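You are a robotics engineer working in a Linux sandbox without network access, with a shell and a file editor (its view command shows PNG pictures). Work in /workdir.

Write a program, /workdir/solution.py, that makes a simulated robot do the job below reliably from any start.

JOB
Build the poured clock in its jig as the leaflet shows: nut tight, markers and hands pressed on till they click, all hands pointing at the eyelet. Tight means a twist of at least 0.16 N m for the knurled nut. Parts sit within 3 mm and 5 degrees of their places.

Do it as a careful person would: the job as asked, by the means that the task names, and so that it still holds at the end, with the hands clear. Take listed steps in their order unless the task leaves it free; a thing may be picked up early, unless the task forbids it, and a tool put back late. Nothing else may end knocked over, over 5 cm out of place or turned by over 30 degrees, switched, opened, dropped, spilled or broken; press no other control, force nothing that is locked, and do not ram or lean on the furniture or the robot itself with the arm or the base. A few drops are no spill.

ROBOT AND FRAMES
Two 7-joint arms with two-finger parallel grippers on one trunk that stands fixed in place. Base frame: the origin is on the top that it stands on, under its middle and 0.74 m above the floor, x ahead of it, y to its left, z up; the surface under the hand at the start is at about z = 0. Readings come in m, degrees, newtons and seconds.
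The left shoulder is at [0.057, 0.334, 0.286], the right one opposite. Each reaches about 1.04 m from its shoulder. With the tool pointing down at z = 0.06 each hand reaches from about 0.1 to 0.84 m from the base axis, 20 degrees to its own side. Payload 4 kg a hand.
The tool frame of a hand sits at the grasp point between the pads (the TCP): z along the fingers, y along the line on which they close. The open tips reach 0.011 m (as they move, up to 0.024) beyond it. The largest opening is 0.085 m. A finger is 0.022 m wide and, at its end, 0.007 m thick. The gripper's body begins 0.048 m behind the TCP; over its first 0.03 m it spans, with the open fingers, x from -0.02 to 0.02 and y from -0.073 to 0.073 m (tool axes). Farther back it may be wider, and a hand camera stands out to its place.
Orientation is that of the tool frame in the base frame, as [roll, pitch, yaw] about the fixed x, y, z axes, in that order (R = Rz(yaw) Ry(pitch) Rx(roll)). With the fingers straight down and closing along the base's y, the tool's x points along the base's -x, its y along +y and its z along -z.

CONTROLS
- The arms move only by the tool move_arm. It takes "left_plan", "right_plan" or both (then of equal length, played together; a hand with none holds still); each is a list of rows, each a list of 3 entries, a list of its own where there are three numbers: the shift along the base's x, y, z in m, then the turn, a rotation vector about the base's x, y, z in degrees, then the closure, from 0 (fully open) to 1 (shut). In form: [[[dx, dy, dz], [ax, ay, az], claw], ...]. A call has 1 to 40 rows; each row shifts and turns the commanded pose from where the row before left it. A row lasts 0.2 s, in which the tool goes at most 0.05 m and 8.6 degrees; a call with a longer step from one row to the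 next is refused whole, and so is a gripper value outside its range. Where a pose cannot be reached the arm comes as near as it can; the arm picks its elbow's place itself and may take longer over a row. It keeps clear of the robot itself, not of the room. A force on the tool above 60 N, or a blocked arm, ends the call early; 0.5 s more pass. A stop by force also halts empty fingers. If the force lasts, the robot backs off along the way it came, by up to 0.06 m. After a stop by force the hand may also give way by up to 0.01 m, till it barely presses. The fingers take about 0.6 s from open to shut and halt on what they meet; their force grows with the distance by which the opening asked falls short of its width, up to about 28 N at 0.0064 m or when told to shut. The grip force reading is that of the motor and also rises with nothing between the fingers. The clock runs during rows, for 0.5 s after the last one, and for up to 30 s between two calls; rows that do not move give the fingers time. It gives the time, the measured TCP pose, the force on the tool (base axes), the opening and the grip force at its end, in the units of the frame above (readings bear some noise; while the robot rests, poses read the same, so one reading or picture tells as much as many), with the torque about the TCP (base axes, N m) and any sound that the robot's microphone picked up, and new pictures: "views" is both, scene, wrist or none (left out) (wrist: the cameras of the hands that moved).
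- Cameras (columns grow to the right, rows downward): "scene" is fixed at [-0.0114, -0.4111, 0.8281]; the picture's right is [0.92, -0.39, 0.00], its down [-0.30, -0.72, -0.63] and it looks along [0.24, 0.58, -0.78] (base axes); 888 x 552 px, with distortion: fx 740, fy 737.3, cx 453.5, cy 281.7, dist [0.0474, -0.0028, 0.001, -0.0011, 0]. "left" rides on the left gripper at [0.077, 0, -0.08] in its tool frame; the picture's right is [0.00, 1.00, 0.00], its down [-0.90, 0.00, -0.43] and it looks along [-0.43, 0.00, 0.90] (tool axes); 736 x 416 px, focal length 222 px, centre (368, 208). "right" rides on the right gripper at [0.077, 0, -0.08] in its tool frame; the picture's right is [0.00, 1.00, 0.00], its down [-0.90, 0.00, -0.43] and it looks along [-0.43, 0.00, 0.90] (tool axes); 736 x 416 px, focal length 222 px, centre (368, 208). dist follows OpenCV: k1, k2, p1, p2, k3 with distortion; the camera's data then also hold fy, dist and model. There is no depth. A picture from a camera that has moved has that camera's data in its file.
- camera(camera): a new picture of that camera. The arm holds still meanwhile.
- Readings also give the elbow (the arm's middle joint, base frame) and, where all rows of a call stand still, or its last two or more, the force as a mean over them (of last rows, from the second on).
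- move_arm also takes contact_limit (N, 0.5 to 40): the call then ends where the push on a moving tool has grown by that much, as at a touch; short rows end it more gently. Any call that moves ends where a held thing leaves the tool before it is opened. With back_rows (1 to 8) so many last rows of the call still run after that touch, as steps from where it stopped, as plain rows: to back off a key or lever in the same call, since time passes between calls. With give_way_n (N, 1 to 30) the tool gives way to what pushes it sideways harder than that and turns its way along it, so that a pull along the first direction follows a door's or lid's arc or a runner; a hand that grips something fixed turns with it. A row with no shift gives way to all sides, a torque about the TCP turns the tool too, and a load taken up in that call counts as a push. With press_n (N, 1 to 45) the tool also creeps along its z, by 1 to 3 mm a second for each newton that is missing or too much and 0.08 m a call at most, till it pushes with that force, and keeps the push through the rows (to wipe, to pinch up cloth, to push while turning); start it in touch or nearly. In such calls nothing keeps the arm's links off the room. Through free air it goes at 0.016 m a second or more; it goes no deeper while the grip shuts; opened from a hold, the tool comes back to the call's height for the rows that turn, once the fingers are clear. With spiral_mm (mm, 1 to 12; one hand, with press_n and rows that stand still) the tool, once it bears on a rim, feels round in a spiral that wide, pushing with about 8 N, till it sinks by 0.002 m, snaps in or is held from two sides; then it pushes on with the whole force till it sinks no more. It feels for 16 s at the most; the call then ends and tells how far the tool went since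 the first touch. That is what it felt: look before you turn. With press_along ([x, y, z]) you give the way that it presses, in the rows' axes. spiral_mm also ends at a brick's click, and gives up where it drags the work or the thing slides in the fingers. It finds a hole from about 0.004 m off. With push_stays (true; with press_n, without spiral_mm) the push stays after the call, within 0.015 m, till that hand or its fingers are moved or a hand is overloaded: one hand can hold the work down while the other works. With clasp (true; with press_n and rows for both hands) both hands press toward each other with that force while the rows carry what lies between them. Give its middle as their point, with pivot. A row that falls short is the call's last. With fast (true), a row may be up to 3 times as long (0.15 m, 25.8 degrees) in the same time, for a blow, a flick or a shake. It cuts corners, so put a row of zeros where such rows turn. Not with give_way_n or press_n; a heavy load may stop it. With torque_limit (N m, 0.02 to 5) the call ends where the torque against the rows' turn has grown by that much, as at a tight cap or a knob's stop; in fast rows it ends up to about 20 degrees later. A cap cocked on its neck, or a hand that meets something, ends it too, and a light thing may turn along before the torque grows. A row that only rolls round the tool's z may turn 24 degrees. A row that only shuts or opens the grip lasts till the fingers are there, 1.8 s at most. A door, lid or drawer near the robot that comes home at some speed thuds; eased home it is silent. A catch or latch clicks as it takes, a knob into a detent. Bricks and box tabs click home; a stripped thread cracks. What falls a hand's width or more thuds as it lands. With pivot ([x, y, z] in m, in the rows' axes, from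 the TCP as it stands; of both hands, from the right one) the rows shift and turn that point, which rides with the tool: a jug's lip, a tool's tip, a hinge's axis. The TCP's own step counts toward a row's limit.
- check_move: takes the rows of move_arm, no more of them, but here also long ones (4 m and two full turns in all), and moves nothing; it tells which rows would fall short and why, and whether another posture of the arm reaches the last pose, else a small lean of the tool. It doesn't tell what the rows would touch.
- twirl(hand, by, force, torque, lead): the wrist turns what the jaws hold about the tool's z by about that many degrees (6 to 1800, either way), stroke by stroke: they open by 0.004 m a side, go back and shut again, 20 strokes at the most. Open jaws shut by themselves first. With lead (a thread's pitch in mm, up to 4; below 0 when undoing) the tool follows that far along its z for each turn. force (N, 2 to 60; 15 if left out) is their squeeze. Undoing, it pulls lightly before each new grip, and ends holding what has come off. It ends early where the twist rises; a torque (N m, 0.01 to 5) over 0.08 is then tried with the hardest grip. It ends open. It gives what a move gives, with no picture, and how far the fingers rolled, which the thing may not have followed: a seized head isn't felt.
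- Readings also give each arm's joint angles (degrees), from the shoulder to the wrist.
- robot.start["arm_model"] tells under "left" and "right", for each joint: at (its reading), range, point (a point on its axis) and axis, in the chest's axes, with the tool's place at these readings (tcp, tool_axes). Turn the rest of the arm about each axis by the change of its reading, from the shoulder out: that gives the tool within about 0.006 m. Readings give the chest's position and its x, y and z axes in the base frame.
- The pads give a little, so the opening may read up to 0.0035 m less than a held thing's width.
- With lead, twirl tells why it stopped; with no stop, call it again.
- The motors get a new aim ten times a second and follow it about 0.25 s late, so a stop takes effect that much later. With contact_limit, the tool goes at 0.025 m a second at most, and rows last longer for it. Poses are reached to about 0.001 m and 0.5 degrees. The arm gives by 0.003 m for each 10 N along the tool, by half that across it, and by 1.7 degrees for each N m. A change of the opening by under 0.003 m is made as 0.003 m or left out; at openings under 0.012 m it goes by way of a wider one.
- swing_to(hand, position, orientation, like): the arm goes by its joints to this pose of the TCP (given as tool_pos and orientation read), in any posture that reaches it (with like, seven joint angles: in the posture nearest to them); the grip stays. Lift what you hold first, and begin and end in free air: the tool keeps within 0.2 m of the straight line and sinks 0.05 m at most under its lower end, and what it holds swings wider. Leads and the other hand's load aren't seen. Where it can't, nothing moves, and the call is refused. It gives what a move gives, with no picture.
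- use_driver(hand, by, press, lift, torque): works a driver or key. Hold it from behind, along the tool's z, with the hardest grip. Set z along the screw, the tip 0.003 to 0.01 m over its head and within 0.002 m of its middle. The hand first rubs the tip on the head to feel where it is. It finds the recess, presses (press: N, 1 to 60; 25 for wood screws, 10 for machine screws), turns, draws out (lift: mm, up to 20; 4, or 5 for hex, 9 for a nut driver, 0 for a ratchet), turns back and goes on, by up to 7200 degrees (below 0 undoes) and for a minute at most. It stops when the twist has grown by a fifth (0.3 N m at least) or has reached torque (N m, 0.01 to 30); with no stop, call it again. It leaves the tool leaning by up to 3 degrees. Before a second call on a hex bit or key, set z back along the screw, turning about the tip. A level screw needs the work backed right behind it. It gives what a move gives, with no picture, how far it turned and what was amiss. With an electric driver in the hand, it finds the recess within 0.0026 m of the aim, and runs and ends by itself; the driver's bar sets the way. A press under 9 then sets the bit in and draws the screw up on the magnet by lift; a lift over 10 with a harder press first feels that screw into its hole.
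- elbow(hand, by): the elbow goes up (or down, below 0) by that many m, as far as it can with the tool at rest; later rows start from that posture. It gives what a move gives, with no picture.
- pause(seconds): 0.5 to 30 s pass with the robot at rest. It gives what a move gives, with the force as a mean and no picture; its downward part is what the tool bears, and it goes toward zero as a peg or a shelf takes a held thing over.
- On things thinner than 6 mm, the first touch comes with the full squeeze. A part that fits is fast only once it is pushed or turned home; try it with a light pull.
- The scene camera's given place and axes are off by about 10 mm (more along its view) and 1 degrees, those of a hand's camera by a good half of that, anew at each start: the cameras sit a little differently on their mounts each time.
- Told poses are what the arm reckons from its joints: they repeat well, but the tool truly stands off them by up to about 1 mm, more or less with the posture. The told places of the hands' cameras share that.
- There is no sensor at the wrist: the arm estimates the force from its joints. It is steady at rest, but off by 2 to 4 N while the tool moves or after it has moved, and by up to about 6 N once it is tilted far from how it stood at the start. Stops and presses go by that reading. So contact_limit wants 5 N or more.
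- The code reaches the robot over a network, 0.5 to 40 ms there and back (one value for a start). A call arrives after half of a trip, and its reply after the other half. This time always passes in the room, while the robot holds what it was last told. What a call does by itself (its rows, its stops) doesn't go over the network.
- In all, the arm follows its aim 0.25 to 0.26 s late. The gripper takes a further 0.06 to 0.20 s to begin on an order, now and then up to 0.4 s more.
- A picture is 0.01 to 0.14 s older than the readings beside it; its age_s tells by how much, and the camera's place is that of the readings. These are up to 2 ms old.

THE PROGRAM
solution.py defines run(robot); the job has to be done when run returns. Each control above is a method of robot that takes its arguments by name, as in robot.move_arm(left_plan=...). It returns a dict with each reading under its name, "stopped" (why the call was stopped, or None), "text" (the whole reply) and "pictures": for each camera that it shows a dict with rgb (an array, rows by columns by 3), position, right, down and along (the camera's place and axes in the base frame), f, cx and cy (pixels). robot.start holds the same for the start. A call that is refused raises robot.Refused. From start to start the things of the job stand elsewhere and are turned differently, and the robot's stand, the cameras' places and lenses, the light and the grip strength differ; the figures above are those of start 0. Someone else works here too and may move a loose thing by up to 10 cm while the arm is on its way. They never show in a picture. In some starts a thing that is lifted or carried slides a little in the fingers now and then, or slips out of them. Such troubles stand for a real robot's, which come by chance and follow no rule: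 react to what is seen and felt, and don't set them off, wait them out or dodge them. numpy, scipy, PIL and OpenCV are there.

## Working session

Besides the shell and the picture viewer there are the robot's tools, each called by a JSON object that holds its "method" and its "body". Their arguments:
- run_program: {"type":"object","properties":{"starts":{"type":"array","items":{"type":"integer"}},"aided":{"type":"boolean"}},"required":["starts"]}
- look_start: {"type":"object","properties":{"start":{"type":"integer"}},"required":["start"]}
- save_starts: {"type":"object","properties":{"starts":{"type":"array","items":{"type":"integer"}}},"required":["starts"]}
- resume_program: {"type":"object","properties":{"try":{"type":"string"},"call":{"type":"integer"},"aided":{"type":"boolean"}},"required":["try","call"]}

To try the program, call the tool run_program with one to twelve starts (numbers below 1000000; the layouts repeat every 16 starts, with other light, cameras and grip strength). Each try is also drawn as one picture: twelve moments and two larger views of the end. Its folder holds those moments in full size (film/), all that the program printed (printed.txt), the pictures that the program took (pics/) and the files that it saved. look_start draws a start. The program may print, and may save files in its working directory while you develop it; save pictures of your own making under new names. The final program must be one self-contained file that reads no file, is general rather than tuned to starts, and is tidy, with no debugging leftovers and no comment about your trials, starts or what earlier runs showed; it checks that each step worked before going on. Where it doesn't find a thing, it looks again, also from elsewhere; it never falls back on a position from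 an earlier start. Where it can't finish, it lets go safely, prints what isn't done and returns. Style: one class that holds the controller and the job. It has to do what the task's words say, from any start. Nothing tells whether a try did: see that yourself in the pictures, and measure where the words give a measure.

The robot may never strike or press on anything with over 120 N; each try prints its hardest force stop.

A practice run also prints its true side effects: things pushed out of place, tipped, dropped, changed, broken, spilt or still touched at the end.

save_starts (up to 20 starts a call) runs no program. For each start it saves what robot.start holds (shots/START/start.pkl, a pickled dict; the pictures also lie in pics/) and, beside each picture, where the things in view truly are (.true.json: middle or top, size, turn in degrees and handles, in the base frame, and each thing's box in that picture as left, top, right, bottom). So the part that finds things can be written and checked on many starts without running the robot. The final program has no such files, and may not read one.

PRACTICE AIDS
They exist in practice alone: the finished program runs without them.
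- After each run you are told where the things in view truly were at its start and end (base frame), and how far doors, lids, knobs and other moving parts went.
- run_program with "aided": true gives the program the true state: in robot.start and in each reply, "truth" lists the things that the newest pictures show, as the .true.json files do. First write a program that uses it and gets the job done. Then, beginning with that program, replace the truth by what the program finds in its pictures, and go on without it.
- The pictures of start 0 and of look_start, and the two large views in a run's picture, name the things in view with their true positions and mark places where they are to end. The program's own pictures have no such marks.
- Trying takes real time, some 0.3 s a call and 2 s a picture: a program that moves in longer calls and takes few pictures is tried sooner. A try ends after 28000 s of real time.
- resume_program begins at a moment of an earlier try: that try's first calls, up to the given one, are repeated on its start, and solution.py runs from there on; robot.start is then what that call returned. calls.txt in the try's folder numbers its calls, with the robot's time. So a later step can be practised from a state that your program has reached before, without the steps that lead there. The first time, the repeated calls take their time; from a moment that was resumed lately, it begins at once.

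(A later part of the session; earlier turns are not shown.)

```bash
cd /workdir && cat src/d_find.py src/e_grasps.py
```

```text
# ---------------------------------------------------------------- finding parts in pictures

def grid_over(low, high, cell):
    xs, ys = (np.arange(a, b, cell) for a, b in zip(low, high))
    return np.stack(np.meshgrid(xs, ys, [0.0], indexing="ij"), -1)[:, :, 0]


def laid_flat(view, image, grid):
    """What an image of the view shows at the points of a level grid."""
    steps = np.array([grid[0, 1] - grid[0, 0], grid[1, 0] - grid[0, 0], grid[0, 0] - view.pose[:3, 3]])
    lens = np.array([[view.f, 0, view.centre[0]], [0, view.f, view.centre[1]], [0, 0, 1]])
    return cv2.warpPerspective(image, lens @ (steps @ view.pose[:3, :3]).T, grid.shape[1::-1],
                               flags=cv2.WARP_INVERSE_MAP | cv2.INTER_LINEAR)


def from_above(views, grid, read):
    """The mean over the views of what they show on a level grid; near views count most."""
    total, weights = 0, np.float32(1e-3)
    for view in views:
        weight = cv2.erode(laid_flat(view, layer(view, "worth"), grid), np.ones((3, 3)))[..., None]
        total = total + np.atleast_3d(read(view)) * weight
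        weights = weights + weight
    return total / weights


def likely_places(views, cue, level, low, high, count):
    """Where the views agree on a cue, the likeliest place first."""
    cell = 3.0 if cue.radius > 40 else 1.5
    grid = grid_over(low, high, cell) + UP * (level + cue.height)
    across = grid_over(*np.outer([-1, 1], [1, 1]) * (np.ceil(cue.radius * 1.8 / cell) + [[0], [0.5]]) * cell, cell)
    radius, angle = np.linalg.norm(across, axis=2), np.arctan2(across[..., 0], across[..., 1])

    def match(image, kernel, scale):
        return cv2.filter2D(image, -1, kernel / scale.sum(), borderType=cv2.BORDER_CONSTANT)

    score = 1.0
    if cue.tint:
        tint = from_above(views, grid, lambda view: laid_flat(view, layer(view, cue.tint), grid))[..., 0]
        inner, outer = radius < cue.radius * 0.9, abs(radius / cue.radius - 1.55) < 0.25
        score = match(tint, inner, inner) - (0 if cue.rings else 0.8 * match(tint, outer, outer))
    if cue.rings:
        field = from_above(views, grid, lambda view: edge_field(laid_flat(view, colours(view), grid), 0.6))
        band = sum(np.exp(-((radius - ring) / cell) ** 2) for ring in cue.rings)
        score = score * np.maximum(0, sum(match(field[..., i], band * wave(2 * angle), band)
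                                          for i, wave in enumerate((np.cos, np.sin))))
    peaks = np.argwhere((score == ndimage.maximum_filter(score, int(2 * cue.radius / cell) | 1)) & (score > 0.06))
    peaks = sorted(map(tuple, peaks), key=lambda peak: -score[peak])[:count]
    return [(score[peak], grid[peak] * [1, 1, 0]) for peak in peaks]


def best_views(views, place, count):
    """The views that show a place best, from sides that differ."""
    worth = np.array([sample(layer(view, "worth"), project(view, place + raised(square(8), 0))).min() for view in views])
    sides = unit(np.array([view.pose[:3, 3] for view in views]) - place)
    worth[worth < 0.15 * worth.max()] = 0
    chosen = []
    while len(chosen) < count and worth.any():
        chosen.append(views[worth.argmax()])
        worth *= np.minimum(1, np.linalg.norm(sides - sides[worth.argmax()], axis=1) / 0.8)
    return chosen


def projected_edges(view, part, pose):
    """A part's visible edge points, and their pixel places, normals and lengths in the view."""
    edges = outline(part, apply(np.linalg.inv(pose), view.pose[:3, 3]))
    pixels = project(view, apply(pose, edges[:, :3]))
    along = project(view, apply(pose, edges[:, :3] + 0.1 * edges[:, 3:6])) - pixels
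    seen = sample(view.clear, pixels) > 0
    lengths = np.linalg.norm(along, axis=1) * 10 * edges[:, 6]
    return edges[seen, :3], pixels[seen], unit(along[seen, ::-1] * [1, -1]), lengths[seen]


def best_shift(views, part, pose, shifts, doubts=0.0):
    """Tries a pose at each shift: edges found count for it, edges missing against it."""
    total = np.zeros(len(shifts)) - doubts
    for view in views:
        points, _, normals, lengths = projected_edges(view, part, pose)
        field = sample(layer(view, "edges"), project(view, apply(pose, points) + shifts[:, None]))
        doubled = np.c_[normals[:, 0] ** 2 - normals[:, 1] ** 2, 2 * normals.prod(1)]
        total += ((field * doubled).sum(2) - 0.3) @ lengths
    return total.max(), shifted(pose, shifts[total.argmax()])


def nearest_edges(view, pixels, normals, reach):
    """How far along its normal each pixel's edge lies, and how sure that edge is."""
    steps = np.arange(-reach - 1, reach + 1.01, 0.25)
    line = pixels[:, None] + normals[:, None] * steps[:, None]
    lines = np.array([line + side * normals[:, None, ::-1] * [1, -1] for side in (-0.7, 0, 0.7)])
    profile = sample(colours(view), lines, cv2.INTER_CUBIC).mean(0)
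    slope, steps = np.linalg.norm(profile[:, 4:] - profile[:, :-4], axis=2), steps[3:-3]
    before, here, after = slope[:, :-2], slope[:, 1:-1], slope[:, 2:]
    worth = (here >= after) * (here > before) * np.sqrt(here) * np.exp(-(steps / reach) ** 2)
    best = np.arange(len(pixels)), worth.argmax(1)
    bend = np.minimum(before[best] - 2 * here[best] + after[best], -1e-6)
    offsets = steps[best[1]] + np.clip(0.125 * (before[best] - after[best]) / bend, -0.25, 0.25)
    return offsets, ramp(here[best], 4, 18) * (worth.max(1) > 0)


def refine(views, part, pose, loose=(3, 3, 0.01, 0.01, 0.01, 5), axes=np.eye(3), wide=()):
    """Draws a pose onto the edges in the views; loose says how far it may be off along and about the axes."""
    start, total = pose, np.zeros(6)
    pivot = frame(apply(pose, part.middle), axes)
    for reach in (*wide, 2.5, 1.5, 1, 1):
        rows = []
        for view in views:
            points, pixels, normals, lengths = projected_edges(view, part, pose)
            points = apply(pose, points)
            lever = np.radians(points - apply(pose, part.middle))
            motions = [*axes.T, *(np.cross(axis, lever) for axis in axes.T)]
            rates = [((project(view, points + 0.01 * motion) - pixels) * normals).sum(1) * 100 for motion in motions]
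            rows.append(np.column_stack([*nearest_edges(view, pixels, normals, reach), lengths, *rates]))
        rows = np.vstack(rows)
        offsets, sure, lengths, rates = rows[:, 0], rows[:, 1], rows[:, 2], rows[:, 3:]
        prior, change = 1 / np.square(loose), np.zeros(6)
        for _ in range(8):
            weights = sure / (1 + ((offsets - rates @ change) / (0.35 * reach)) ** 2) ** 2
            change = np.linalg.solve((rates.T * weights) @ rates + np.diag(prior),
                                     (rates.T * weights) @ offsets - prior * total)
        total += change
        pose = pivot @ nudge(total) @ np.linalg.inv(pivot) @ start
    hits = sure * np.exp(-((offsets - rates @ change) / 0.7) ** 2)
    tint = share_of(views, part.tint, apply(pose, part.paint)) if part.tint else 1.0
    fit = hits @ lengths / (lengths.sum() + 1)
    return SimpleNamespace(part=part, pose=pose, views=views, gain=(hits - 0.35) @ lengths / len(views), fit=fit,
                           quality=fit * ramp(tint, 0.1, 0.45))


def as_expected(seen):
    """Whether a part shows where it should be; glare may wash out its tint, but not its edges."""
    return seen.quality > SURE or seen.fit > 0.55


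def place_of(thing):
    return apply(thing.pose, thing.part.middle)


def share_of(views, tint, points):
    """How much of the points shows a tint, from 0 to 1."""
    seen, tints = (np.array([sample(image(view), project(view, points)) for view in views])
                   for image in (lambda view: view.clear, lambda view: layer(view, tint)))
    return float((tints * seen).sum() / (seen.sum() + 0.01))


def identify(views, part, poses, span=3.75, **freedom):
    """The pose, among those given and their level shifts, that best explains the views."""
    shifts = grid_over([-span] * 2, [span + 0.1] * 2, 1.25).reshape(-1, 3)
    stances = {}
    for pose in poses:
        stances.setdefault(tuple(pose[2, 2:].round(1)), []).append(best_shift(views, part, pose, shifts))
    likely = [pose for tried in stances.values() for _, pose in sorted(tried, key=lambda item: -item[0])[:3]]
    return max((refine(views, part, pose, **freedom) for pose in likely), key=lambda found: found.gain)


def search(views, part, levels, low, high, known, count, **freedom):
    """The best sightings of a part within the bounds, on the bench or on top of the known things."""
    floors = heights_of(known)
    claimed = ndimage.maximum_filter(floors, 5)

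    def may_rest(level, place):
        if look_up(floors, place) > 0:
            return abs(look_up(floors, place) - level) < 1
        return look_up(claimed, place) < level + 1 and (level in part.rests or level <= TRAY_TOP)

    places = [(score, place, level) for level in levels
              for score, place in likely_places(views, part.cue, level, low, high, count + 30) if may_rest(level, place)]
    sightings, tried = [], []
    for score, place, level in sorted(places, key=lambda item: -item[0]):
        near = best_views(views, place + UP * (level + part.top), 4 if part.kind == "marker" else 3)
        if near and len(tried) < count + 3 * len(levels) and all(apart(place, other) > 10 for other in tried):
            tried.append(place)
            alike = [other for other in levels if abs(other - level) < 20 and may_rest(other, place)]
            found = identify(near, part, resting_poses(part, alike, place), **freedom)
            if part.kind == "marker" and not look_up(floors, place):
                on_table = place_of(found)[2] < 12
                ground = raised(circle(part.width / 2 + 9, place[:2]), 0 if on_table else TRAY_TOP)
                found.quality *= ramp(share_of(near, "table" if on_table else "wood", ground), 0.2, 0.75)
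            sightings.append((found.quality * (1 + score), found))
    return [found for _, found in sorted(sightings, key=lambda item: -item[0]) if found.quality > SURE][:count]


def tumbled(views, part, tint, place):
    """The part in any way that it may lie near a place: fitted by its silhouette, then drawn onto its edges."""
    body, span = part.solids[0], part.width / 2 + 3
    corners, centred = corners_of(body), frame(-UP * (body.low + body.high) / 2)
    patches = [[cv2.getRectSubPix(image * view.clear, (201, 201), tuple(project(view, place))) for image in
                (layer(view, tint) - 0.45, 3 * cv2.GaussianBlur(np.linalg.norm(layer(view, "edges"), axis=2), (0, 0), 1))]
               for view in views]

    def pose_from(x, flip=0):
        return frame(x[:3], rot("z", x[3]) @ rot("y", x[4] + flip) @ rot("z", x[5])) @ centred

    def misfit(x):
        points = np.vstack([apply(pose_from(x), corners), place])
        total = 100 * max(0, -points[:, 2].min())
        for view, (tinted, edges) in zip(views, patches):
            pixels, inside, rim = project(view, points), np.zeros_like(tinted), np.zeros_like(edges)
            hull = cv2.convexHull(np.int32(8 * (pixels[:-1] - pixels[-1] + 100)))
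            total -= np.vdot(cv2.fillConvexPoly(inside, hull, 1, shift=3), tinted)
            total -= np.vdot(cv2.polylines(rim, [hull], True, 1, shift=3), edges)
        return total

    bounds = [*(place[:2, None] + [-span, span]), (max(0, place[2] - 2 * span), place[2] + 2 * span),
              (0, 360), (-90, 90), (0, part.repeat)]
    best = differential_evolution(misfit, bounds, seed=0, maxiter=70, tol=0.003, polish=False).x
    return max((refine(views, part, pose_from(best, flip), (2, 2, 2, 5, 5, 5), wide=(4,)) for flip in (0, 180)),
               key=lambda found: found.gain)


def rummage(views, part, low, high, known):
    """Sightings of a part that has fallen and may lie askew on anything."""
    if part.kind == "hand" or part.tint in (None, "plain"):
        return []
    tint = "pitch black" if part.tint == "black" else part.tint
    floors, alike = heights_of(known), [place_of(thing) for thing in known if thing.part.tint == part.tint]
    patches = [(score, place + UP * height) for height in range(6, 70, 8)
               for score, place in likely_places(views, cue(tint, height, 0.45 * part.width), 0, low, high, 20)
               if look_up(floors, place) < 90 and all(apart(place, other) > 12 for other in alike)]
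    places = []
    for _, place in sorted(patches, key=lambda item: -item[0]):
        if all(apart(place, other) > part.width for other in places):
            places.append(place)
    sightings = [tumbled(best_views(views, place, 4), part, tint, place) for place in places[:3]]
    for found in sightings:
        found.quality *= 1.0 if part is MOVEMENT else 0.72  # a small shape that may turn freely fits many a speck
    return [found for found in sightings if found.quality > SURE]


# ---------------------------------------------------------------- free room

def footprints(views):
    """Where something stands on the bench: no two views see the bare table through a spot just above it."""
    grid = grid_over(BENCH_LOW, BENCH_HIGH, BENCH_CELL) + 9 * UP
    through = sum(laid_flat(view, layer(view, "table") * (layer(view, "worth") > 0.03), grid) for view in views)
    gaps, _ = ndimage.label(~ndimage.binary_closing(through < 1.3, iterations=2))
    return ndimage.binary_opening((gaps == 0) | (np.bincount(gaps.ravel())[gaps] < 300), iterations=2)


def heights_of(things):
    """A map of the bench that tells how high these things stand."""
    heights = np.zeros(np.ceil((BENCH_HIGH - BENCH_LOW) / BENCH_CELL).astype(int), np.float32)
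    bodies = [apply(thing.pose, corners_of(body)) for thing in things for body in thing.part.solids]
    for corners in sorted(bodies, key=lambda corners: corners[:, 2].max()):
        cells = np.round((corners[:, :2] - BENCH_LOW) / BENCH_CELL).astype(np.int32)
        cv2.fillConvexPoly(heights, cv2.convexHull(cells[:, ::-1].copy()), corners[:, 2].max())
    return heights


def look_up(chart, points):
    cells = np.round((points[..., :2] - BENCH_LOW) / BENCH_CELL).astype(int)
    return chart[tuple(np.moveaxis(np.clip(cells, 0, np.array(chart.shape[:2]) - 1), -1, 0))]


def with_margins(heights):
    return np.dstack([cv2.dilate(heights, cv2.getStructuringElement(cv2.MORPH_ELLIPSE, (size, size)))
                      for size in (1, 3, 5, 9)])


@lru_cache
def hand_points(opening):
    """Points all over the fingers, the gripper, its camera and the wrist, in the tool frame."""
    points = [block[0] + x * (block[4] - block[0]) + np.array([1 - y, y, 0, 0]) @ (block[:4] - block[0]) * (1 - z)
              + np.array([0, 0, 1 - y, y]) @ (block[:4] - block[0]) * z
              for block in gripper_boxes(opening) for x in np.linspace(0, 1, 5) for y in (0, 0.5, 1)
              for z in (0, 0.15, 0.4, 1)]
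    return np.vstack([points, raised(square(20) + CAMERA[:2], CAMERA[2] + 15)]
                     + [raised(circle(50, count=12), z) for z in (-110, -170, -230)])


def blocks_sight(room, pose, place):
    """Whether something tall stands between a hand's camera and a place."""
    line = place + np.outer(np.linspace(0.3, 1, 20), apply(pose, CAMERA) - place)
    return bool((look_up(room, line)[:, 3] > np.maximum(line[:, 2], 60)).any())


def crowding(room, pose, opening):
    """A cost for how near a hand comes to what stands round it; room holds the heights with their margins."""
    points = apply(pose, hand_points(round(opening)))
    inside = look_up(room, points) > points[:, 2:]
    return float(np.sqrt(inside.sum(0)) @ [3, 0.8, 0.25, 0.08])


# ---------------------------------------------------------------- ways to take hold

def grips_for(thing, rack_heading):
    """Each way to take a thing: its use (mount, pinch up to mount, pass on, only move), a cost, a pose and a width."""
    part, pose = thing.part, thing.pose
    if part.kind == "marker":
        return standing_marker_grips(thing) if abs(pose[2, 2]) > 0.9 else toppled_marker_grips(thing)
    if pose[2, 2] < np.cos(np.radians(6)):
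        return askew_grips(thing)
    racked = abs(pose[2, 3] - part.rests[0]) < 1.5
    if part.repeat:
        headings = bearing(pose[:3, 0]) + np.arange(0, 360, min(part.repeat, 180))
    else:
        headings = rack_heading + np.arange(0, 360, 180 if racked else 20)
    point = apply(pose, UP * (part.tips if racked else max(part.tips, 0.3)))
    grips = [("mount", 0, grip_pose(point, heading, part.width), part.width) for heading in headings]
    if part.top > 4:
        return grips
    # Upright fingers ride over a thin part that lies flat; the corners of leaning ones catch it.
    return grips * int(racked) + [("pinch", 3.5 * racked, grip_pose(pose[:3, 3], heading, part.width, lean, 0), part.width)
                                  for heading in range(0, 360, 20) for lean in (-30, -42)]


def askew_grips(thing):
    """A part that lies askew is taken by its sides, best at a slant from which it can be set down upright."""
    part, grips = thing.part, []
    for heading in range(0, 360, part.repeat or 180):
        for lean in range(-180, 180, 15):
            for along, depth in ((0, 6), (0, 0), (-0.3, 3), (0.3, 3)):
                point = UP * part.top / 2 + along * part.width * toward(heading)
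                pose = thing.pose @ backed(frame(point, tool_axes(heading, lean)), fingertip(part.width) - depth)
                cost = max(0, lean - 30, -50 - lean) / 15 + abs(along) - depth / 20 + 2 * (1 + pose[2, 2])
                grips += [("move", cost, pose, part.width)] if pose[2, 2] < -0.35 else []
    return grips


def standing_marker_grips(thing):
    part, upright = thing.part, thing.pose[2, 2] > 0
    use, height, width = ("mount", part.tips, part.width) if upright else ("pass", 5.2, part.peg)
    point, low = apply(thing.pose, UP * height), place_of(thing) - UP * (4 if upright else 2.5)
    grips = []
    for heading in range(0, 360, 15):
        grips += [(use, abs(inset - 11) / 10, grip_pose(point, heading, width, 0, inset), width) for inset in (11, 5, 17)]
        grips += [("move", 4 - lean / 30, grip_pose(low, heading, part.width, lean, inset), part.width)
                  for lean, inset in ((-20, 7), (-35, 3))]
    return grips


def toppled_marker_grips(thing):
    """A toppled marker lies on its head's side, or is propped on its peg. It is taken by peg, sides or ends."""
    part, along, middle = thing.part, bearing(thing.pose[:3, 2]), place_of(thing)
    propped, stances = thing.pose[2, 2] > 0.3, ((0, 11), (0, 4), (0, 18), (-25, 4))
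    grips = [("mount", 1, thing.pose @ grip_pose(UP * part.tips, 0, part.width, 0, 6), part.width)] if propped else []
    for roll in (0, -8, 8):
        rolled = frame(middle, rot("z", along) @ rot("x", roll) @ rot("z", -along)) @ frame(-middle)
        low, cost = (2.3 if roll else 4) * UP, abs(roll) / 8
        ways = [(middle, along + turn, part.width) for turn in (0, 180)]
        if not propped:
            grips.append(("pass", cost, rolled @ grip_pose(apply(thing.pose, UP * 4.2) - low, along, part.peg, 0, 0), part.peg))
            ways += [(apply(thing.pose, UP * part.top / 2), along + turn, part.top) for turn in (90, 270)]
        grips += [("move", 4 + cost - lean / 30 + abs(inset - 11) / 20,
                   rolled @ grip_pose(point - low, heading, width, lean, inset), width)
                  for point, heading, width in ways for lean, inset in stances]
    return grips


def likeness(first, second):
    """How much two options are bound to fail together: the same hand, with its wrist and camera at like places."""
    wrists, cameras = (np.linalg.norm(apply(first.pose, point) - apply(second.pose, point))
                       for point in (-300 * UP, CAMERA))
    return (first.hand == second.hand) * (np.exp(-wrists / 60) + 2 * np.exp(-cameras / 40))


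def cradle(angle, flips, squeeze):
    """Both hands' poses in the face's frame, their open fingers' edges against its rim from either side."""
    reach = 11 + np.sqrt((FACE.width / 2) ** 2 - (CRADLE_OPENING / 2) ** 2) - squeeze
    return {hand: grip_pose(SIDE[hand] * reach * toward(angle) - 8 * UP, angle + flip, CRADLE_OPENING)
            for hand, flip in zip(HANDS, flips)}


def on_the_table(part, pose):
    """The pose with the part's middle over the origin and its lowest point on the table."""
    lowest = min(apply(pose, corners_of(body))[:, 2].min() for body in part.solids)
    return shifted(pose, -np.r_[apply(pose, part.middle)[:2], lowest])


def stances_for(load):
    """How a held part may be set down, each way with a cost: a marker as it lay, the rest as upright as can be."""
    if load.part.kind == "marker":
        return [(0, on_the_table(load.part, load.rest))]
    return [(abs(tilt) / 6, on_the_table(load.part, nudge(np.r_[0, 0, 0, tilt * load.grip[1, :3]])))
            for tilt in range(-105, 106, 15)]
```

```bash
cd /workdir && sed -n 1,400p src/f_robot.py
```

```text
# ---------------------------------------------------------------- the robot and its job

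CRADLE_OPENING = 50.0
TRIES = 8
STROKE = 150.0
NUT_TWIST = 0.185  # N m
STIFFNESS = 2.1  # of an arm along its tool, in N per mm
PARKING = {"left": (330, 480, 260), "right": (380, -480, 260)}
SURVEY = {  # the camera's place, then the tool's heading and lean
    "left": [(330, 340, 250, 45, 0), (330, 90, 250, 15, 0), (300, -50, 220, 90, 20), (300, 130, 250, 100, -20),
             (260, 0, 250, 170, 0), (400, 130, 220, 180, -15), (330, 230, 250, 180, 15), (300, 60, 230, 235, 0),
             (350, 340, 250, 250, 0)],
    "right": [(330, -270, 250, -40, 0), (330, -20, 250, -15, 0), (300, -50, 220, -90, 20), (320, -320, 250, -100, 0),
              (330, -400, 250, -180, 0), (400, -130, 220, -180, -15), (240, -190, 260, -170, 15),
              (240, 40, 250, -180, 0), (300, -100, 240, -235, -20), (320, -370, 250, -250, 0)]}
KIT = [(FACE, 1), (MOVEMENT, 1), (NUT, 1), (RUBBER, 1), (STEEL, 1), (HOUR_HAND, 1), (MINUTE_HAND, 1), (SECOND_HAND, 1),
       (LARGE, 4), (SMALL, 8)]


class ClockBuilder:
    """Finds the kit with the hands' cameras and builds the clock. A mishap raises RuntimeError and is tried again."""

    def __init__(self, robot):
        self.robot = robot
        self.state = robot.start
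        self.mishaps = (RuntimeError, ValueError, robot.Refused)
        chest = np.array(robot.start["chest position"]) * 1000
        self.arms = {hand: arm_from(robot.start["arm_model"][hand], chest) for hand in HANDS}
        self.cameras = {hand: SimpleNamespace(mount=np.eye(4), offset=np.zeros(3), grey=np.full(3, 128.0))
                        for hand in HANDS}
        self.aim = {hand: self.pose(hand) for hand in HANDS}
        self.opening = {hand: FULL_OPENING for hand in HANDS}
        self.load = {hand: None for hand in HANDS}
        self.clicked = False
        self.loose, self.built, self.lost, self.failed = [], [], [], []
        self.jig = self.anchor = self.clock = self.clutter = self.leaflet = self.rack_heading = None

    # ------------------------------------------------------------ moving

    def pose(self, hand):
        """The measured tool pose, in the frame that both arms share."""
        position = np.array(self.state[hand + "_tool_pos"]) * 1000 - self.cameras[hand].offset
        return frame(position, Rotation.from_euler("xyz", self.state[hand + "_orientation"], degrees=True).as_matrix())

    def width(self, hand):
        return self.state[hand + "_grip_width"] * 1000

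    def plans(self, paths):
        return {hand + "_plan": [[((b[:3, 3] - a[:3, 3]) / 1000).tolist(),
                                  Rotation.from_matrix(b[:3, :3] @ a[:3, :3].T).as_rotvec(degrees=True).tolist(),
                                  1 - self.opening[hand] / FULL_OPENING]
                                 for a, b in zip([self.aim[hand]] + poses, poses)] for hand, poses in paths.items()}

    def follow(self, paths, **options):
        """Takes the hands through their poses, a row each; tells whether they got to the end."""
        for first in range(0, max(map(len, paths.values())), 40):
            pieces = {hand: poses[first:first + 40] for hand, poses in paths.items()}
            self.state = self.robot.move_arm(**self.plans(pieces), **options)
            self.clicked |= any(line.startswith("heard") and "snap" in line for line in self.state["text"].split("\n"))
            halted = self.state["stopped"] or any(np.linalg.norm((self.pose(hand) - piece[-1])[:3, 3]) > 25
                                                  for hand, piece in pieces.items())
            for hand, piece in pieces.items():
                self.aim[hand] = self.pose(hand) if halted or "press_n" in options else piece[-1]
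            if halted:
                return False
        return True

    def move(self, hand, goal, step=20.0, **options):
        return self.follow({hand: between(self.aim[hand], goal, step)}, **options)

    def set_grip(self, hand, opening):
        self.opening[hand] = opening
        self.follow({hand: [self.aim[hand]]})

    def reachable(self, paths):
        sparse = {hand: poses[::-int(np.ceil(len(poses) / 40))][::-1] for hand, poses in paths.items()}
        return "fall short" not in self.robot.check_move(**self.plans(sparse))["text"]

    def spins(self, hand, goal):
        """Both ways to turn to the goal's heading, first the one that leaves the wrist most room."""
        arm, start = self.arms[hand], self.aim[hand]
        first, last = (bearing(wrist_of(arm, pose)) for pose in (start, goal))
        short = wrap(heading_of(goal) - heading_of(start))
        roll = self.state[hand + "_joint angles"][6] * arm.signs[6] + wrap(last - first)
        return sorted((short, short - np.copysign(360, short)), key=lambda spin: abs(roll - spin) + 0.3 * abs(spin))

    def route(self, hand, goal, spin):
        """Up, across and down to the goal, keeping the wrist out of the dead zone round the shoulder."""
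        arm, start = self.arms[hand], self.aim[hand]
        if apart(start[:3, 3], goal[:3, 3]) < 12 and abs(spin) < 20:
            return between(start, goal, 30, spin) + [goal]
        first, last = (within_reach(arm, at_height(pose, max(pose[2, 3], TRAVEL_Z))) for pose in (start, goal))
        nearest = min(np.hypot(*wrist_of(arm, pose)[:2]) for pose in (first, last))
        path = between(start, first, 40, least=0)
        for pose in between(first, last, 36, spin):
            path += between((path or [start])[-1], within_reach(arm, pose, nearest), 48, least=0)
        return path + between(last, goal, 30, least=0) + [goal]

    def low_route(self, hand, goal, spin):
        """A way that keeps the load just clear of what stands on the bench, bowed round what is tall."""
        arm, start, load = self.arms[hand], self.aim[hand], self.load[hand]
        points = np.vstack([hand_points(round(load.width))] + [apply(load.grip, body.rims[:, :3]) for body in load.part.solids])
        floor = np.maximum(ndimage.maximum_filter(self.room(clutter=TALL_CLUTTER)[..., 0], 15), 10) + 12
        nearest = min(np.hypot(*wrist_of(arm, pose)[:2]) for pose in (start, goal))
        straight = [start] + between(start, goal, 20, spin)
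        aside = np.outer(np.sin(np.linspace(0, np.pi, len(straight))), np.cross(UP, goal[:3, 3] - start[:3, 3]))
        ways = []
        for bow in (0, -0.15, 0.15, -0.3, 0.3):
            poses = [within_reach(arm, shifted(pose, bow * by), nearest) for pose, by in zip(straight, aside)]
            levels = ndimage.maximum_filter1d([pose[2, 3] + max(look_up(floor, places) - places[:, 2])
                                               for pose in poses for places in [apply(pose, points)]], 3)
            ways.append((levels.mean() + 15 * abs(bow), list(map(at_height, poses, levels))))
        path = []
        for pose in min(ways, key=lambda way: way[0])[1] + [goal]:
            path += between((path or [start])[-1], pose, 28, least=0)
        return path + [goal]

    def travel(self, hand, goal, beyond=None):
        """Goes to a pose in free air if a way there, and on to the pose beyond, is in reach. Loads are kept low."""
        low = self.load[hand] and max(self.aim[hand][2, 2], goal[2, 2]) < -0.8
        for spin in self.spins(hand, goal):
            for route in (self.low_route, self.route) if low else (self.route,):
                path = route(hand, goal, spin)
                if self.reachable({hand: path + ([] if beyond is None else between(goal, beyond, 30))}):
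                    arrived = self.follow({hand: path})
                    self.arrive(hand)
                    return arrived
        return False

    def swing(self, hand, goal):
        """Goes to a pose by the joints, for when the present posture has no way there."""
        start, high = (within_reach(self.arms[hand], at_height(pose, max(pose[2, 3], 220)), 300)
                       for pose in (self.aim[hand], goal))
        self.move(hand, start, 40)
        for _, joints in postures(self.arms[hand], high)[:3]:
            try:
                self.state = self.robot.swing_to(
                    hand=hand, position=((high[:3, 3] + self.cameras[hand].offset) / 1000).tolist(), like=joints.tolist(),
                    orientation=roll_pitch_yaw(high))
            except self.robot.Refused:
                continue
            self.aim[hand] = self.pose(hand)
            return True
        return False

    def arrive(self, hand):
        """After a move in free air: trims the aim toward where the tool is, and checks the hand's load."""
        gap = self.pose(hand)[:3, 3] - self.aim[hand][:3, 3]
        self.aim[hand] = self.pose(hand) if np.linalg.norm(gap) > 3 else blend(self.aim[hand], self.pose(hand), 0.4)
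        if self.load[hand] and not self.holds(hand):
            raise RuntimeError(f"the {self.load[hand].part.name} left the fingers")
        if self.state["stopped"]:
            raise RuntimeError(f"the {hand} arm was stopped on its way")

    def holds(self, hand):
        return abs(self.width(hand) - self.load[hand].width) < 2.8

    def option(self, hand, pose, lift, opening, room=None, cost=0.0, **facts):
        """A pose to work at, the pose to come from, and a cost for posture, crowding and the way there."""
        hover = shifted(pose, lift * UP) if self.load[hand] else backed(pose, lift)
        found = postures(self.arms[hand], pose)
        cost += found[0][0] if found else np.inf
        cost += max(0, 155 - np.hypot(*wrist_of(self.arms[OTHER[hand]], pose)[:2])) / 5
        if found and room is not None:
            cost += crowding(room, pose, opening)
        cost += abs(wrap(heading_of(pose) - heading_of(self.aim[hand]))) / 300 + self.parked(hand)
        return SimpleNamespace(hand=hand, pose=pose, hover=hover, opening=opening, cost=cost, **facts)

    def go_over_best(self, options, alone=True):
        """Brings a hand over the cheapest option that it can work, and returns that option."""
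        cheapest = min((option.cost for option in options), default=np.inf)
        options, order = [option for option in options if option.cost < cheapest + 8], []
        while options and len(order) < 12:
            best = min(options, key=lambda option: option.cost + sum(likeness(option, tried) for tried in order))
            order.append(best)
            options = [option for option in options if option is not best]
        for by_joints in (False, True):
            for option in order[:3] if by_joints else order:
                if alone:
                    self.park(OTHER[option.hand])
                if not self.load[option.hand]:
                    self.opening[option.hand] = option.opening
                if (not by_joints or self.swing(option.hand, option.hover)) \
                        and self.travel(option.hand, option.hover, option.pose):
                    return option
        raise RuntimeError("a place is out of reach")

    def parked(self, hand):
        return apart(self.aim[hand][:3, 3], PARKING[hand]) < 20

    def park(self, hand):
        if not self.parked(hand):
            self.go_over_best([self.option(hand, frame(PARKING[hand], tool_axes(heading)), 0, FULL_OPENING)
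                               for heading in range(0, 360, 30)], alone=False)

    def feel_down(self, hand, goal, limit=6.0):
        """Goes down to just past the goal, or till it meets that force; tells how far short it ends."""
        self.move(hand, shifted(goal, -limit / 3 * UP), 2.5, contact_limit=limit)
        return float(self.pose(hand)[2, 3] - goal[2, 3])

    def back_off(self, hand, by=60.0):
        start = self.aim[hand]
        self.follow({hand: between(start, backed(start, 10), 5) + between(backed(start, 10), backed(start, by), 25)})
        self.arrive(hand)

    # ------------------------------------------------------------ looking

    def look(self, hand):
        picture = self.robot.camera(camera=hand)["pictures"][hand]
        camera = self.cameras[hand]
        return view_from(picture, camera, shifted(self.pose(hand), camera.offset), self.width(hand))

    def survey(self, hand):
        """Pictures of the hand's side of the bench from all round."""
        self.park(OTHER[hand])
        self.opening[hand] = FULL_OPENING
        views = []
        for *place, heading, lean in SURVEY[hand]:
            pose = frame(place, tool_axes(heading, lean)) @ frame(-CAMERA)
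            if self.travel(hand, pose) or (self.swing(hand, pose) and self.travel(hand, pose)):
                views.append(self.look(hand))
        return views

    def look_round(self, place, hands=HANDS, height=140.0):
        """Pictures of a place from up to four sides, by the hand that has it easiest."""
        room = self.room() if self.jig else None

        def options(hand, heading):
            poses = [(backed(frame(place * [1, 1, 0], tool_axes(heading + turn, lean)), height), abs(turn) / 50 - lean / 15)
                     for turn in (0, -20, 20) for lean in (0, -18, -35)]
            return [self.option(hand, pose, 0, FULL_OPENING, room, cost) for pose, cost in poses
                    if room is None or not blocks_sight(room, pose, place)]

        sides = {hand: [options(hand, bearing(self.arms[hand].shoulder - place) + turn) for turn in (-120, -40, 40, 120)]
                 for hand in hands}
        hand = min(hands, key=lambda hand: sum(min([8] + [option.cost for option in side]) for side in sides[hand]))
        roll = self.state[hand + "_joint angles"][6] * self.arms[hand].signs[6]
        views = []
        for side in sides[hand][::1 if roll > 0 else -1]:
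            with suppress(RuntimeError):
                self.go_over_best(side)
                views.append(self.look(hand))
        return views

    def calibrate(self, hand, views):
        """Measures a hand's camera from its views, keeping what is known of the arm's offset."""
        offset = self.cameras[hand].offset
        self.cameras[hand] = measure_camera(views)
        self.cameras[hand].offset = offset
        for view in views:
            corrected(view, self.cameras[hand])

    def take_bearings(self):
        """Measures both cameras, ties both arms to the jig and finds the kit."""
        views, jig = [], None
        for hand in ("right", "left"):
            seen = self.survey(hand)
            if jig is None:
                self.calibrate(hand, seen)
                sightings = search(seen, JIG, [0], BENCH_LOW, BENCH_HIGH, [], 1)
                if not sightings:
                    raise RuntimeError("the jig was not found")
                jig = sightings[0]
            close = self.look_round(place_of(jig), [hand], 150)
            self.calibrate(hand, seen + close)
            found = identify(close, JIG, [jig.pose, shifted(jig.pose, 2 * UP)], loose=(3, 3, 3, 0.01, 0.01, 5))
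            if hand == "right":
                ways = [at_height(turned(found.pose, turn), 0) for turn in (0, 180)]
                jig.pose = max(ways, key=lambda pose: share_of(close, "plain", apply(pose, [[EYELET, 0, 56]])))
            # The arms know their height over the top that they stand on, so an error in height is the camera's.
            error, camera = place_of(found) - place_of(jig), self.cameras[hand]
            camera.offset += error * [1, 1, 0]
            camera.mount = shifted(camera.mount, error[2] * close[0].tool[:3, 2] @ close[0].told[:3, :3])
            self.aim[hand] = shifted(self.aim[hand], -error * [1, 1, 0])
            views += [corrected(view, camera) for view in seen + close]
        self.jig, self.anchor, self.clock = jig, jig, jig.pose
        self.built = [SimpleNamespace(part=JIG_BULK, pose=jig.pose), SimpleNamespace(part=ROBOT_BULK, pose=np.eye(4))]
        spots = np.vstack([camera.spots for camera in self.cameras.values()])
        tall = spots[(spots[:, 2] > 60) & (spots[:, 0] > place_of(jig)[0] + 100)]
        self.leaflet = np.median(tall[:, 0] - LEAFLET_SLOPE * tall[:, 2]) if len(tall) else BENCH_HIGH[0]
        self.take_stock(views)

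    def take_stock(self, views):
        """Finds the loose parts, and maps what else stands on the bench."""
        self.loose = []
        for part, count in KIT:
            self.loose += search(views, part, part.rests, BENCH_LOW, (self.leaflet - 10, BENCH_HIGH[1]),
                                 self.built + self.loose, count)
        self.clutter = footprints(views) & (ndimage.maximum_filter(heights_of(
            [thing for thing in self.loose if thing.part.kind in ("marker", "movement")]), 3) == 0)
        racked = [place_of(thing) for thing in self.loose if thing.part.kind == "washer"]
        self.rack_heading = bearing(racked[0] - racked[1]) + 90 if len(racked) > 1 else 0.0

    def room(self, thing=None, ahead=False, clutter=LOW_CLUTTER):
        """How high things stand round a loose thing; ahead counts the face as already in the jig."""
        others = [other for other in self.loose + self.built if other is not thing]
        if ahead:
            others.append(SimpleNamespace(part=FACE, pose=at_height(self.clock, FACE.seat)))
        heights = heights_of(others)
        if thing is None or on_the_table(thing.part, thing.pose)[2, 3] > thing.pose[2, 3] - 4:
            heights = np.maximum(heights, clutter * self.clutter)
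        ahead_of_leaflet = BENCH_LOW[0] + BENCH_CELL * np.arange(len(heights)) - self.leaflet + 15
        return with_margins(np.maximum(heights, ahead_of_leaflet[:, None] / LEAFLET_SLOPE).astype(np.float32))

    def seek(self, part, near=None):
        """Looks for a part that is not where it was: round its last place, then over the whole bench."""
        known, seen = self.loose + self.built, []
        levels = {0.0, *part.rests}
        if part is not FACE:
            levels |= {JIG_BASE, TRAY_TOP, *(thing.pose[2, 3] + FACE.top for thing in known if thing.part is FACE)}
        far_end = np.array([self.leaflet - 10, BENCH_HIGH[1]])

        def trust(thing):
            return thing.quality - 0.06 * sum(apart(backed(pose, -24)[:3, 3], place_of(thing)) < 15 for pose in self.failed)

        def sightings(views, low, high, count):
            found = search(views, part, sorted(levels), low, high, known, count)
            if not any(trust(thing) > CERTAIN for thing in found):
                found += rummage(views, part, low, high, known)
            return sorted(found, key=trust, reverse=True)

        def close_look(place):
            seen.extend(sightings(self.look_round(place), np.maximum(place[:2] - 130, BENCH_LOW),
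                                  np.minimum(place[:2] + 130, far_end), 2))
            return any(trust(thing) > CERTAIN for thing in seen)

        if near is None or not close_look(near):
            hints = sightings(self.survey("left") + self.survey("right"), BENCH_LOW, far_end, 3)
            if not any(close_look(place_of(hint)) for hint in hints[:4]):
                seen += hints
        if not seen:
            raise RuntimeError(f"a {part.name} was not found")
        self.loose.append(max(seen, key=trust))
        return self.loose[-1]

    def forget(self, thing):
        self.loose = [other for other in self.loose if other is not thing]

    def confirm(self, thing, view):
        """The thing as a close view shows it, or None if it is not there as believed."""
        seen = identify([view], thing.part, [thing.pose], 7.5)
        if not as_expected(seen) or apart(place_of(seen), place_of(thing)) > 4:
            return None
        if thing.part.kind == "marker":
            views, levels = [view] + thing.views[:2], thing.part.rests if thing.views else [0.0]
            rival = identify(views, thing.part, resting_poses(thing.part, levels, place_of(seen)))
            differs = rival.pose[:3, 2] @ seen.pose[:3, 2] < 0.8 or abs(rival.pose[2, 3] - seen.pose[2, 3]) > 4
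            if differs and rival.gain > refine(views, thing.part, seen.pose).gain + 3:
                return None
        return seen

    def load_seen(self, hand, view):
        """The held part as the hand's camera shows it; it takes clear edges to believe that it slid far."""
        tool, load = self.pose(hand), self.load[hand]
        slides = np.arange(-8, 8.1, 0.5)
        turns = np.arange(-12, 13, 2) if load.part.kind == "hand" else [0]
        _, pose = max((best_shift([view], load.part, turned(tool @ load.grip, turn), np.outer(slides, tool[:3, 0]),
                                  1.2 * np.minimum(slides ** 2, 9)) for turn in turns), key=lambda item: item[0])
        return refine([view], load.part, pose, (0.7, 0.1, 0.01, 0.01, 0.01, 3), tool[:3, :3])

    # ------------------------------------------------------------ handling

    def grasps(self, thing, able=HANDS, ahead=False):
        """Every way for either hand to take a thing. It costs more if it went wrong before, or if it leaves the
        thing in a hand that is not able to mount it."""
        room, slack = self.room(thing, ahead), 20 if thing.part is MOVEMENT else 8

        def extra(hand, use, pose):
            detour = use != "move" and (OTHER[hand] if use == "pass" else hand) not in able
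            return 3 * detour + sum(4 * np.exp(-apart(backed(failed, -24)[:3, 3], backed(pose, -24)[:3, 3]) / 10)
                                    * (failed[:3, 1] @ pose[:3, 1]) ** 8 for failed in self.failed)

        return [self.option(hand, pose, 60, max(width, thing.part.width) + slack, room, cost + extra(hand, use, pose),
                            use=use, width=width)
                for use, cost, pose, width in grips_for(thing, self.rack_heading) for hand in HANDS]

    def pick(self, thing, able=HANDS):
        """Takes hold of a thing after a close look at it, and lifts it; returns the grasp."""
        doubted = None
        for _ in range(4):
            grasp = self.go_over_best(self.grasps(thing, able))
            seen = self.confirm(thing, self.look(grasp.hand))
            if seen or doubted and apart(place_of(doubted), place_of(thing)) < 4:
                break
            self.forget(thing)
            doubted, thing = thing, self.seek(thing.part, place_of(thing))
        else:
            raise RuntimeError(f"a {thing.part.name} is not where it was seen")
        hand, part, seen = grasp.hand, thing.part, seen or thing
        goal = seen.pose @ np.linalg.inv(thing.pose) @ grasp.pose
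        thing.pose = seen.pose
        self.failed.append(goal)
        free = self.move(hand, backed(goal, 22), 5, contact_limit=10) and self.move(hand, goal, 4, contact_limit=6)
        if np.linalg.norm(self.pose(hand)[:3, 3] - goal[:3, 3]) > (4 if free else 2.5):
            raise RuntimeError(f"the fingers did not get down beside the {part.name}")
        if grasp.use == "pinch":
            self.move(hand, shifted(self.aim[hand], -2.5 * UP))
        elif not free:
```

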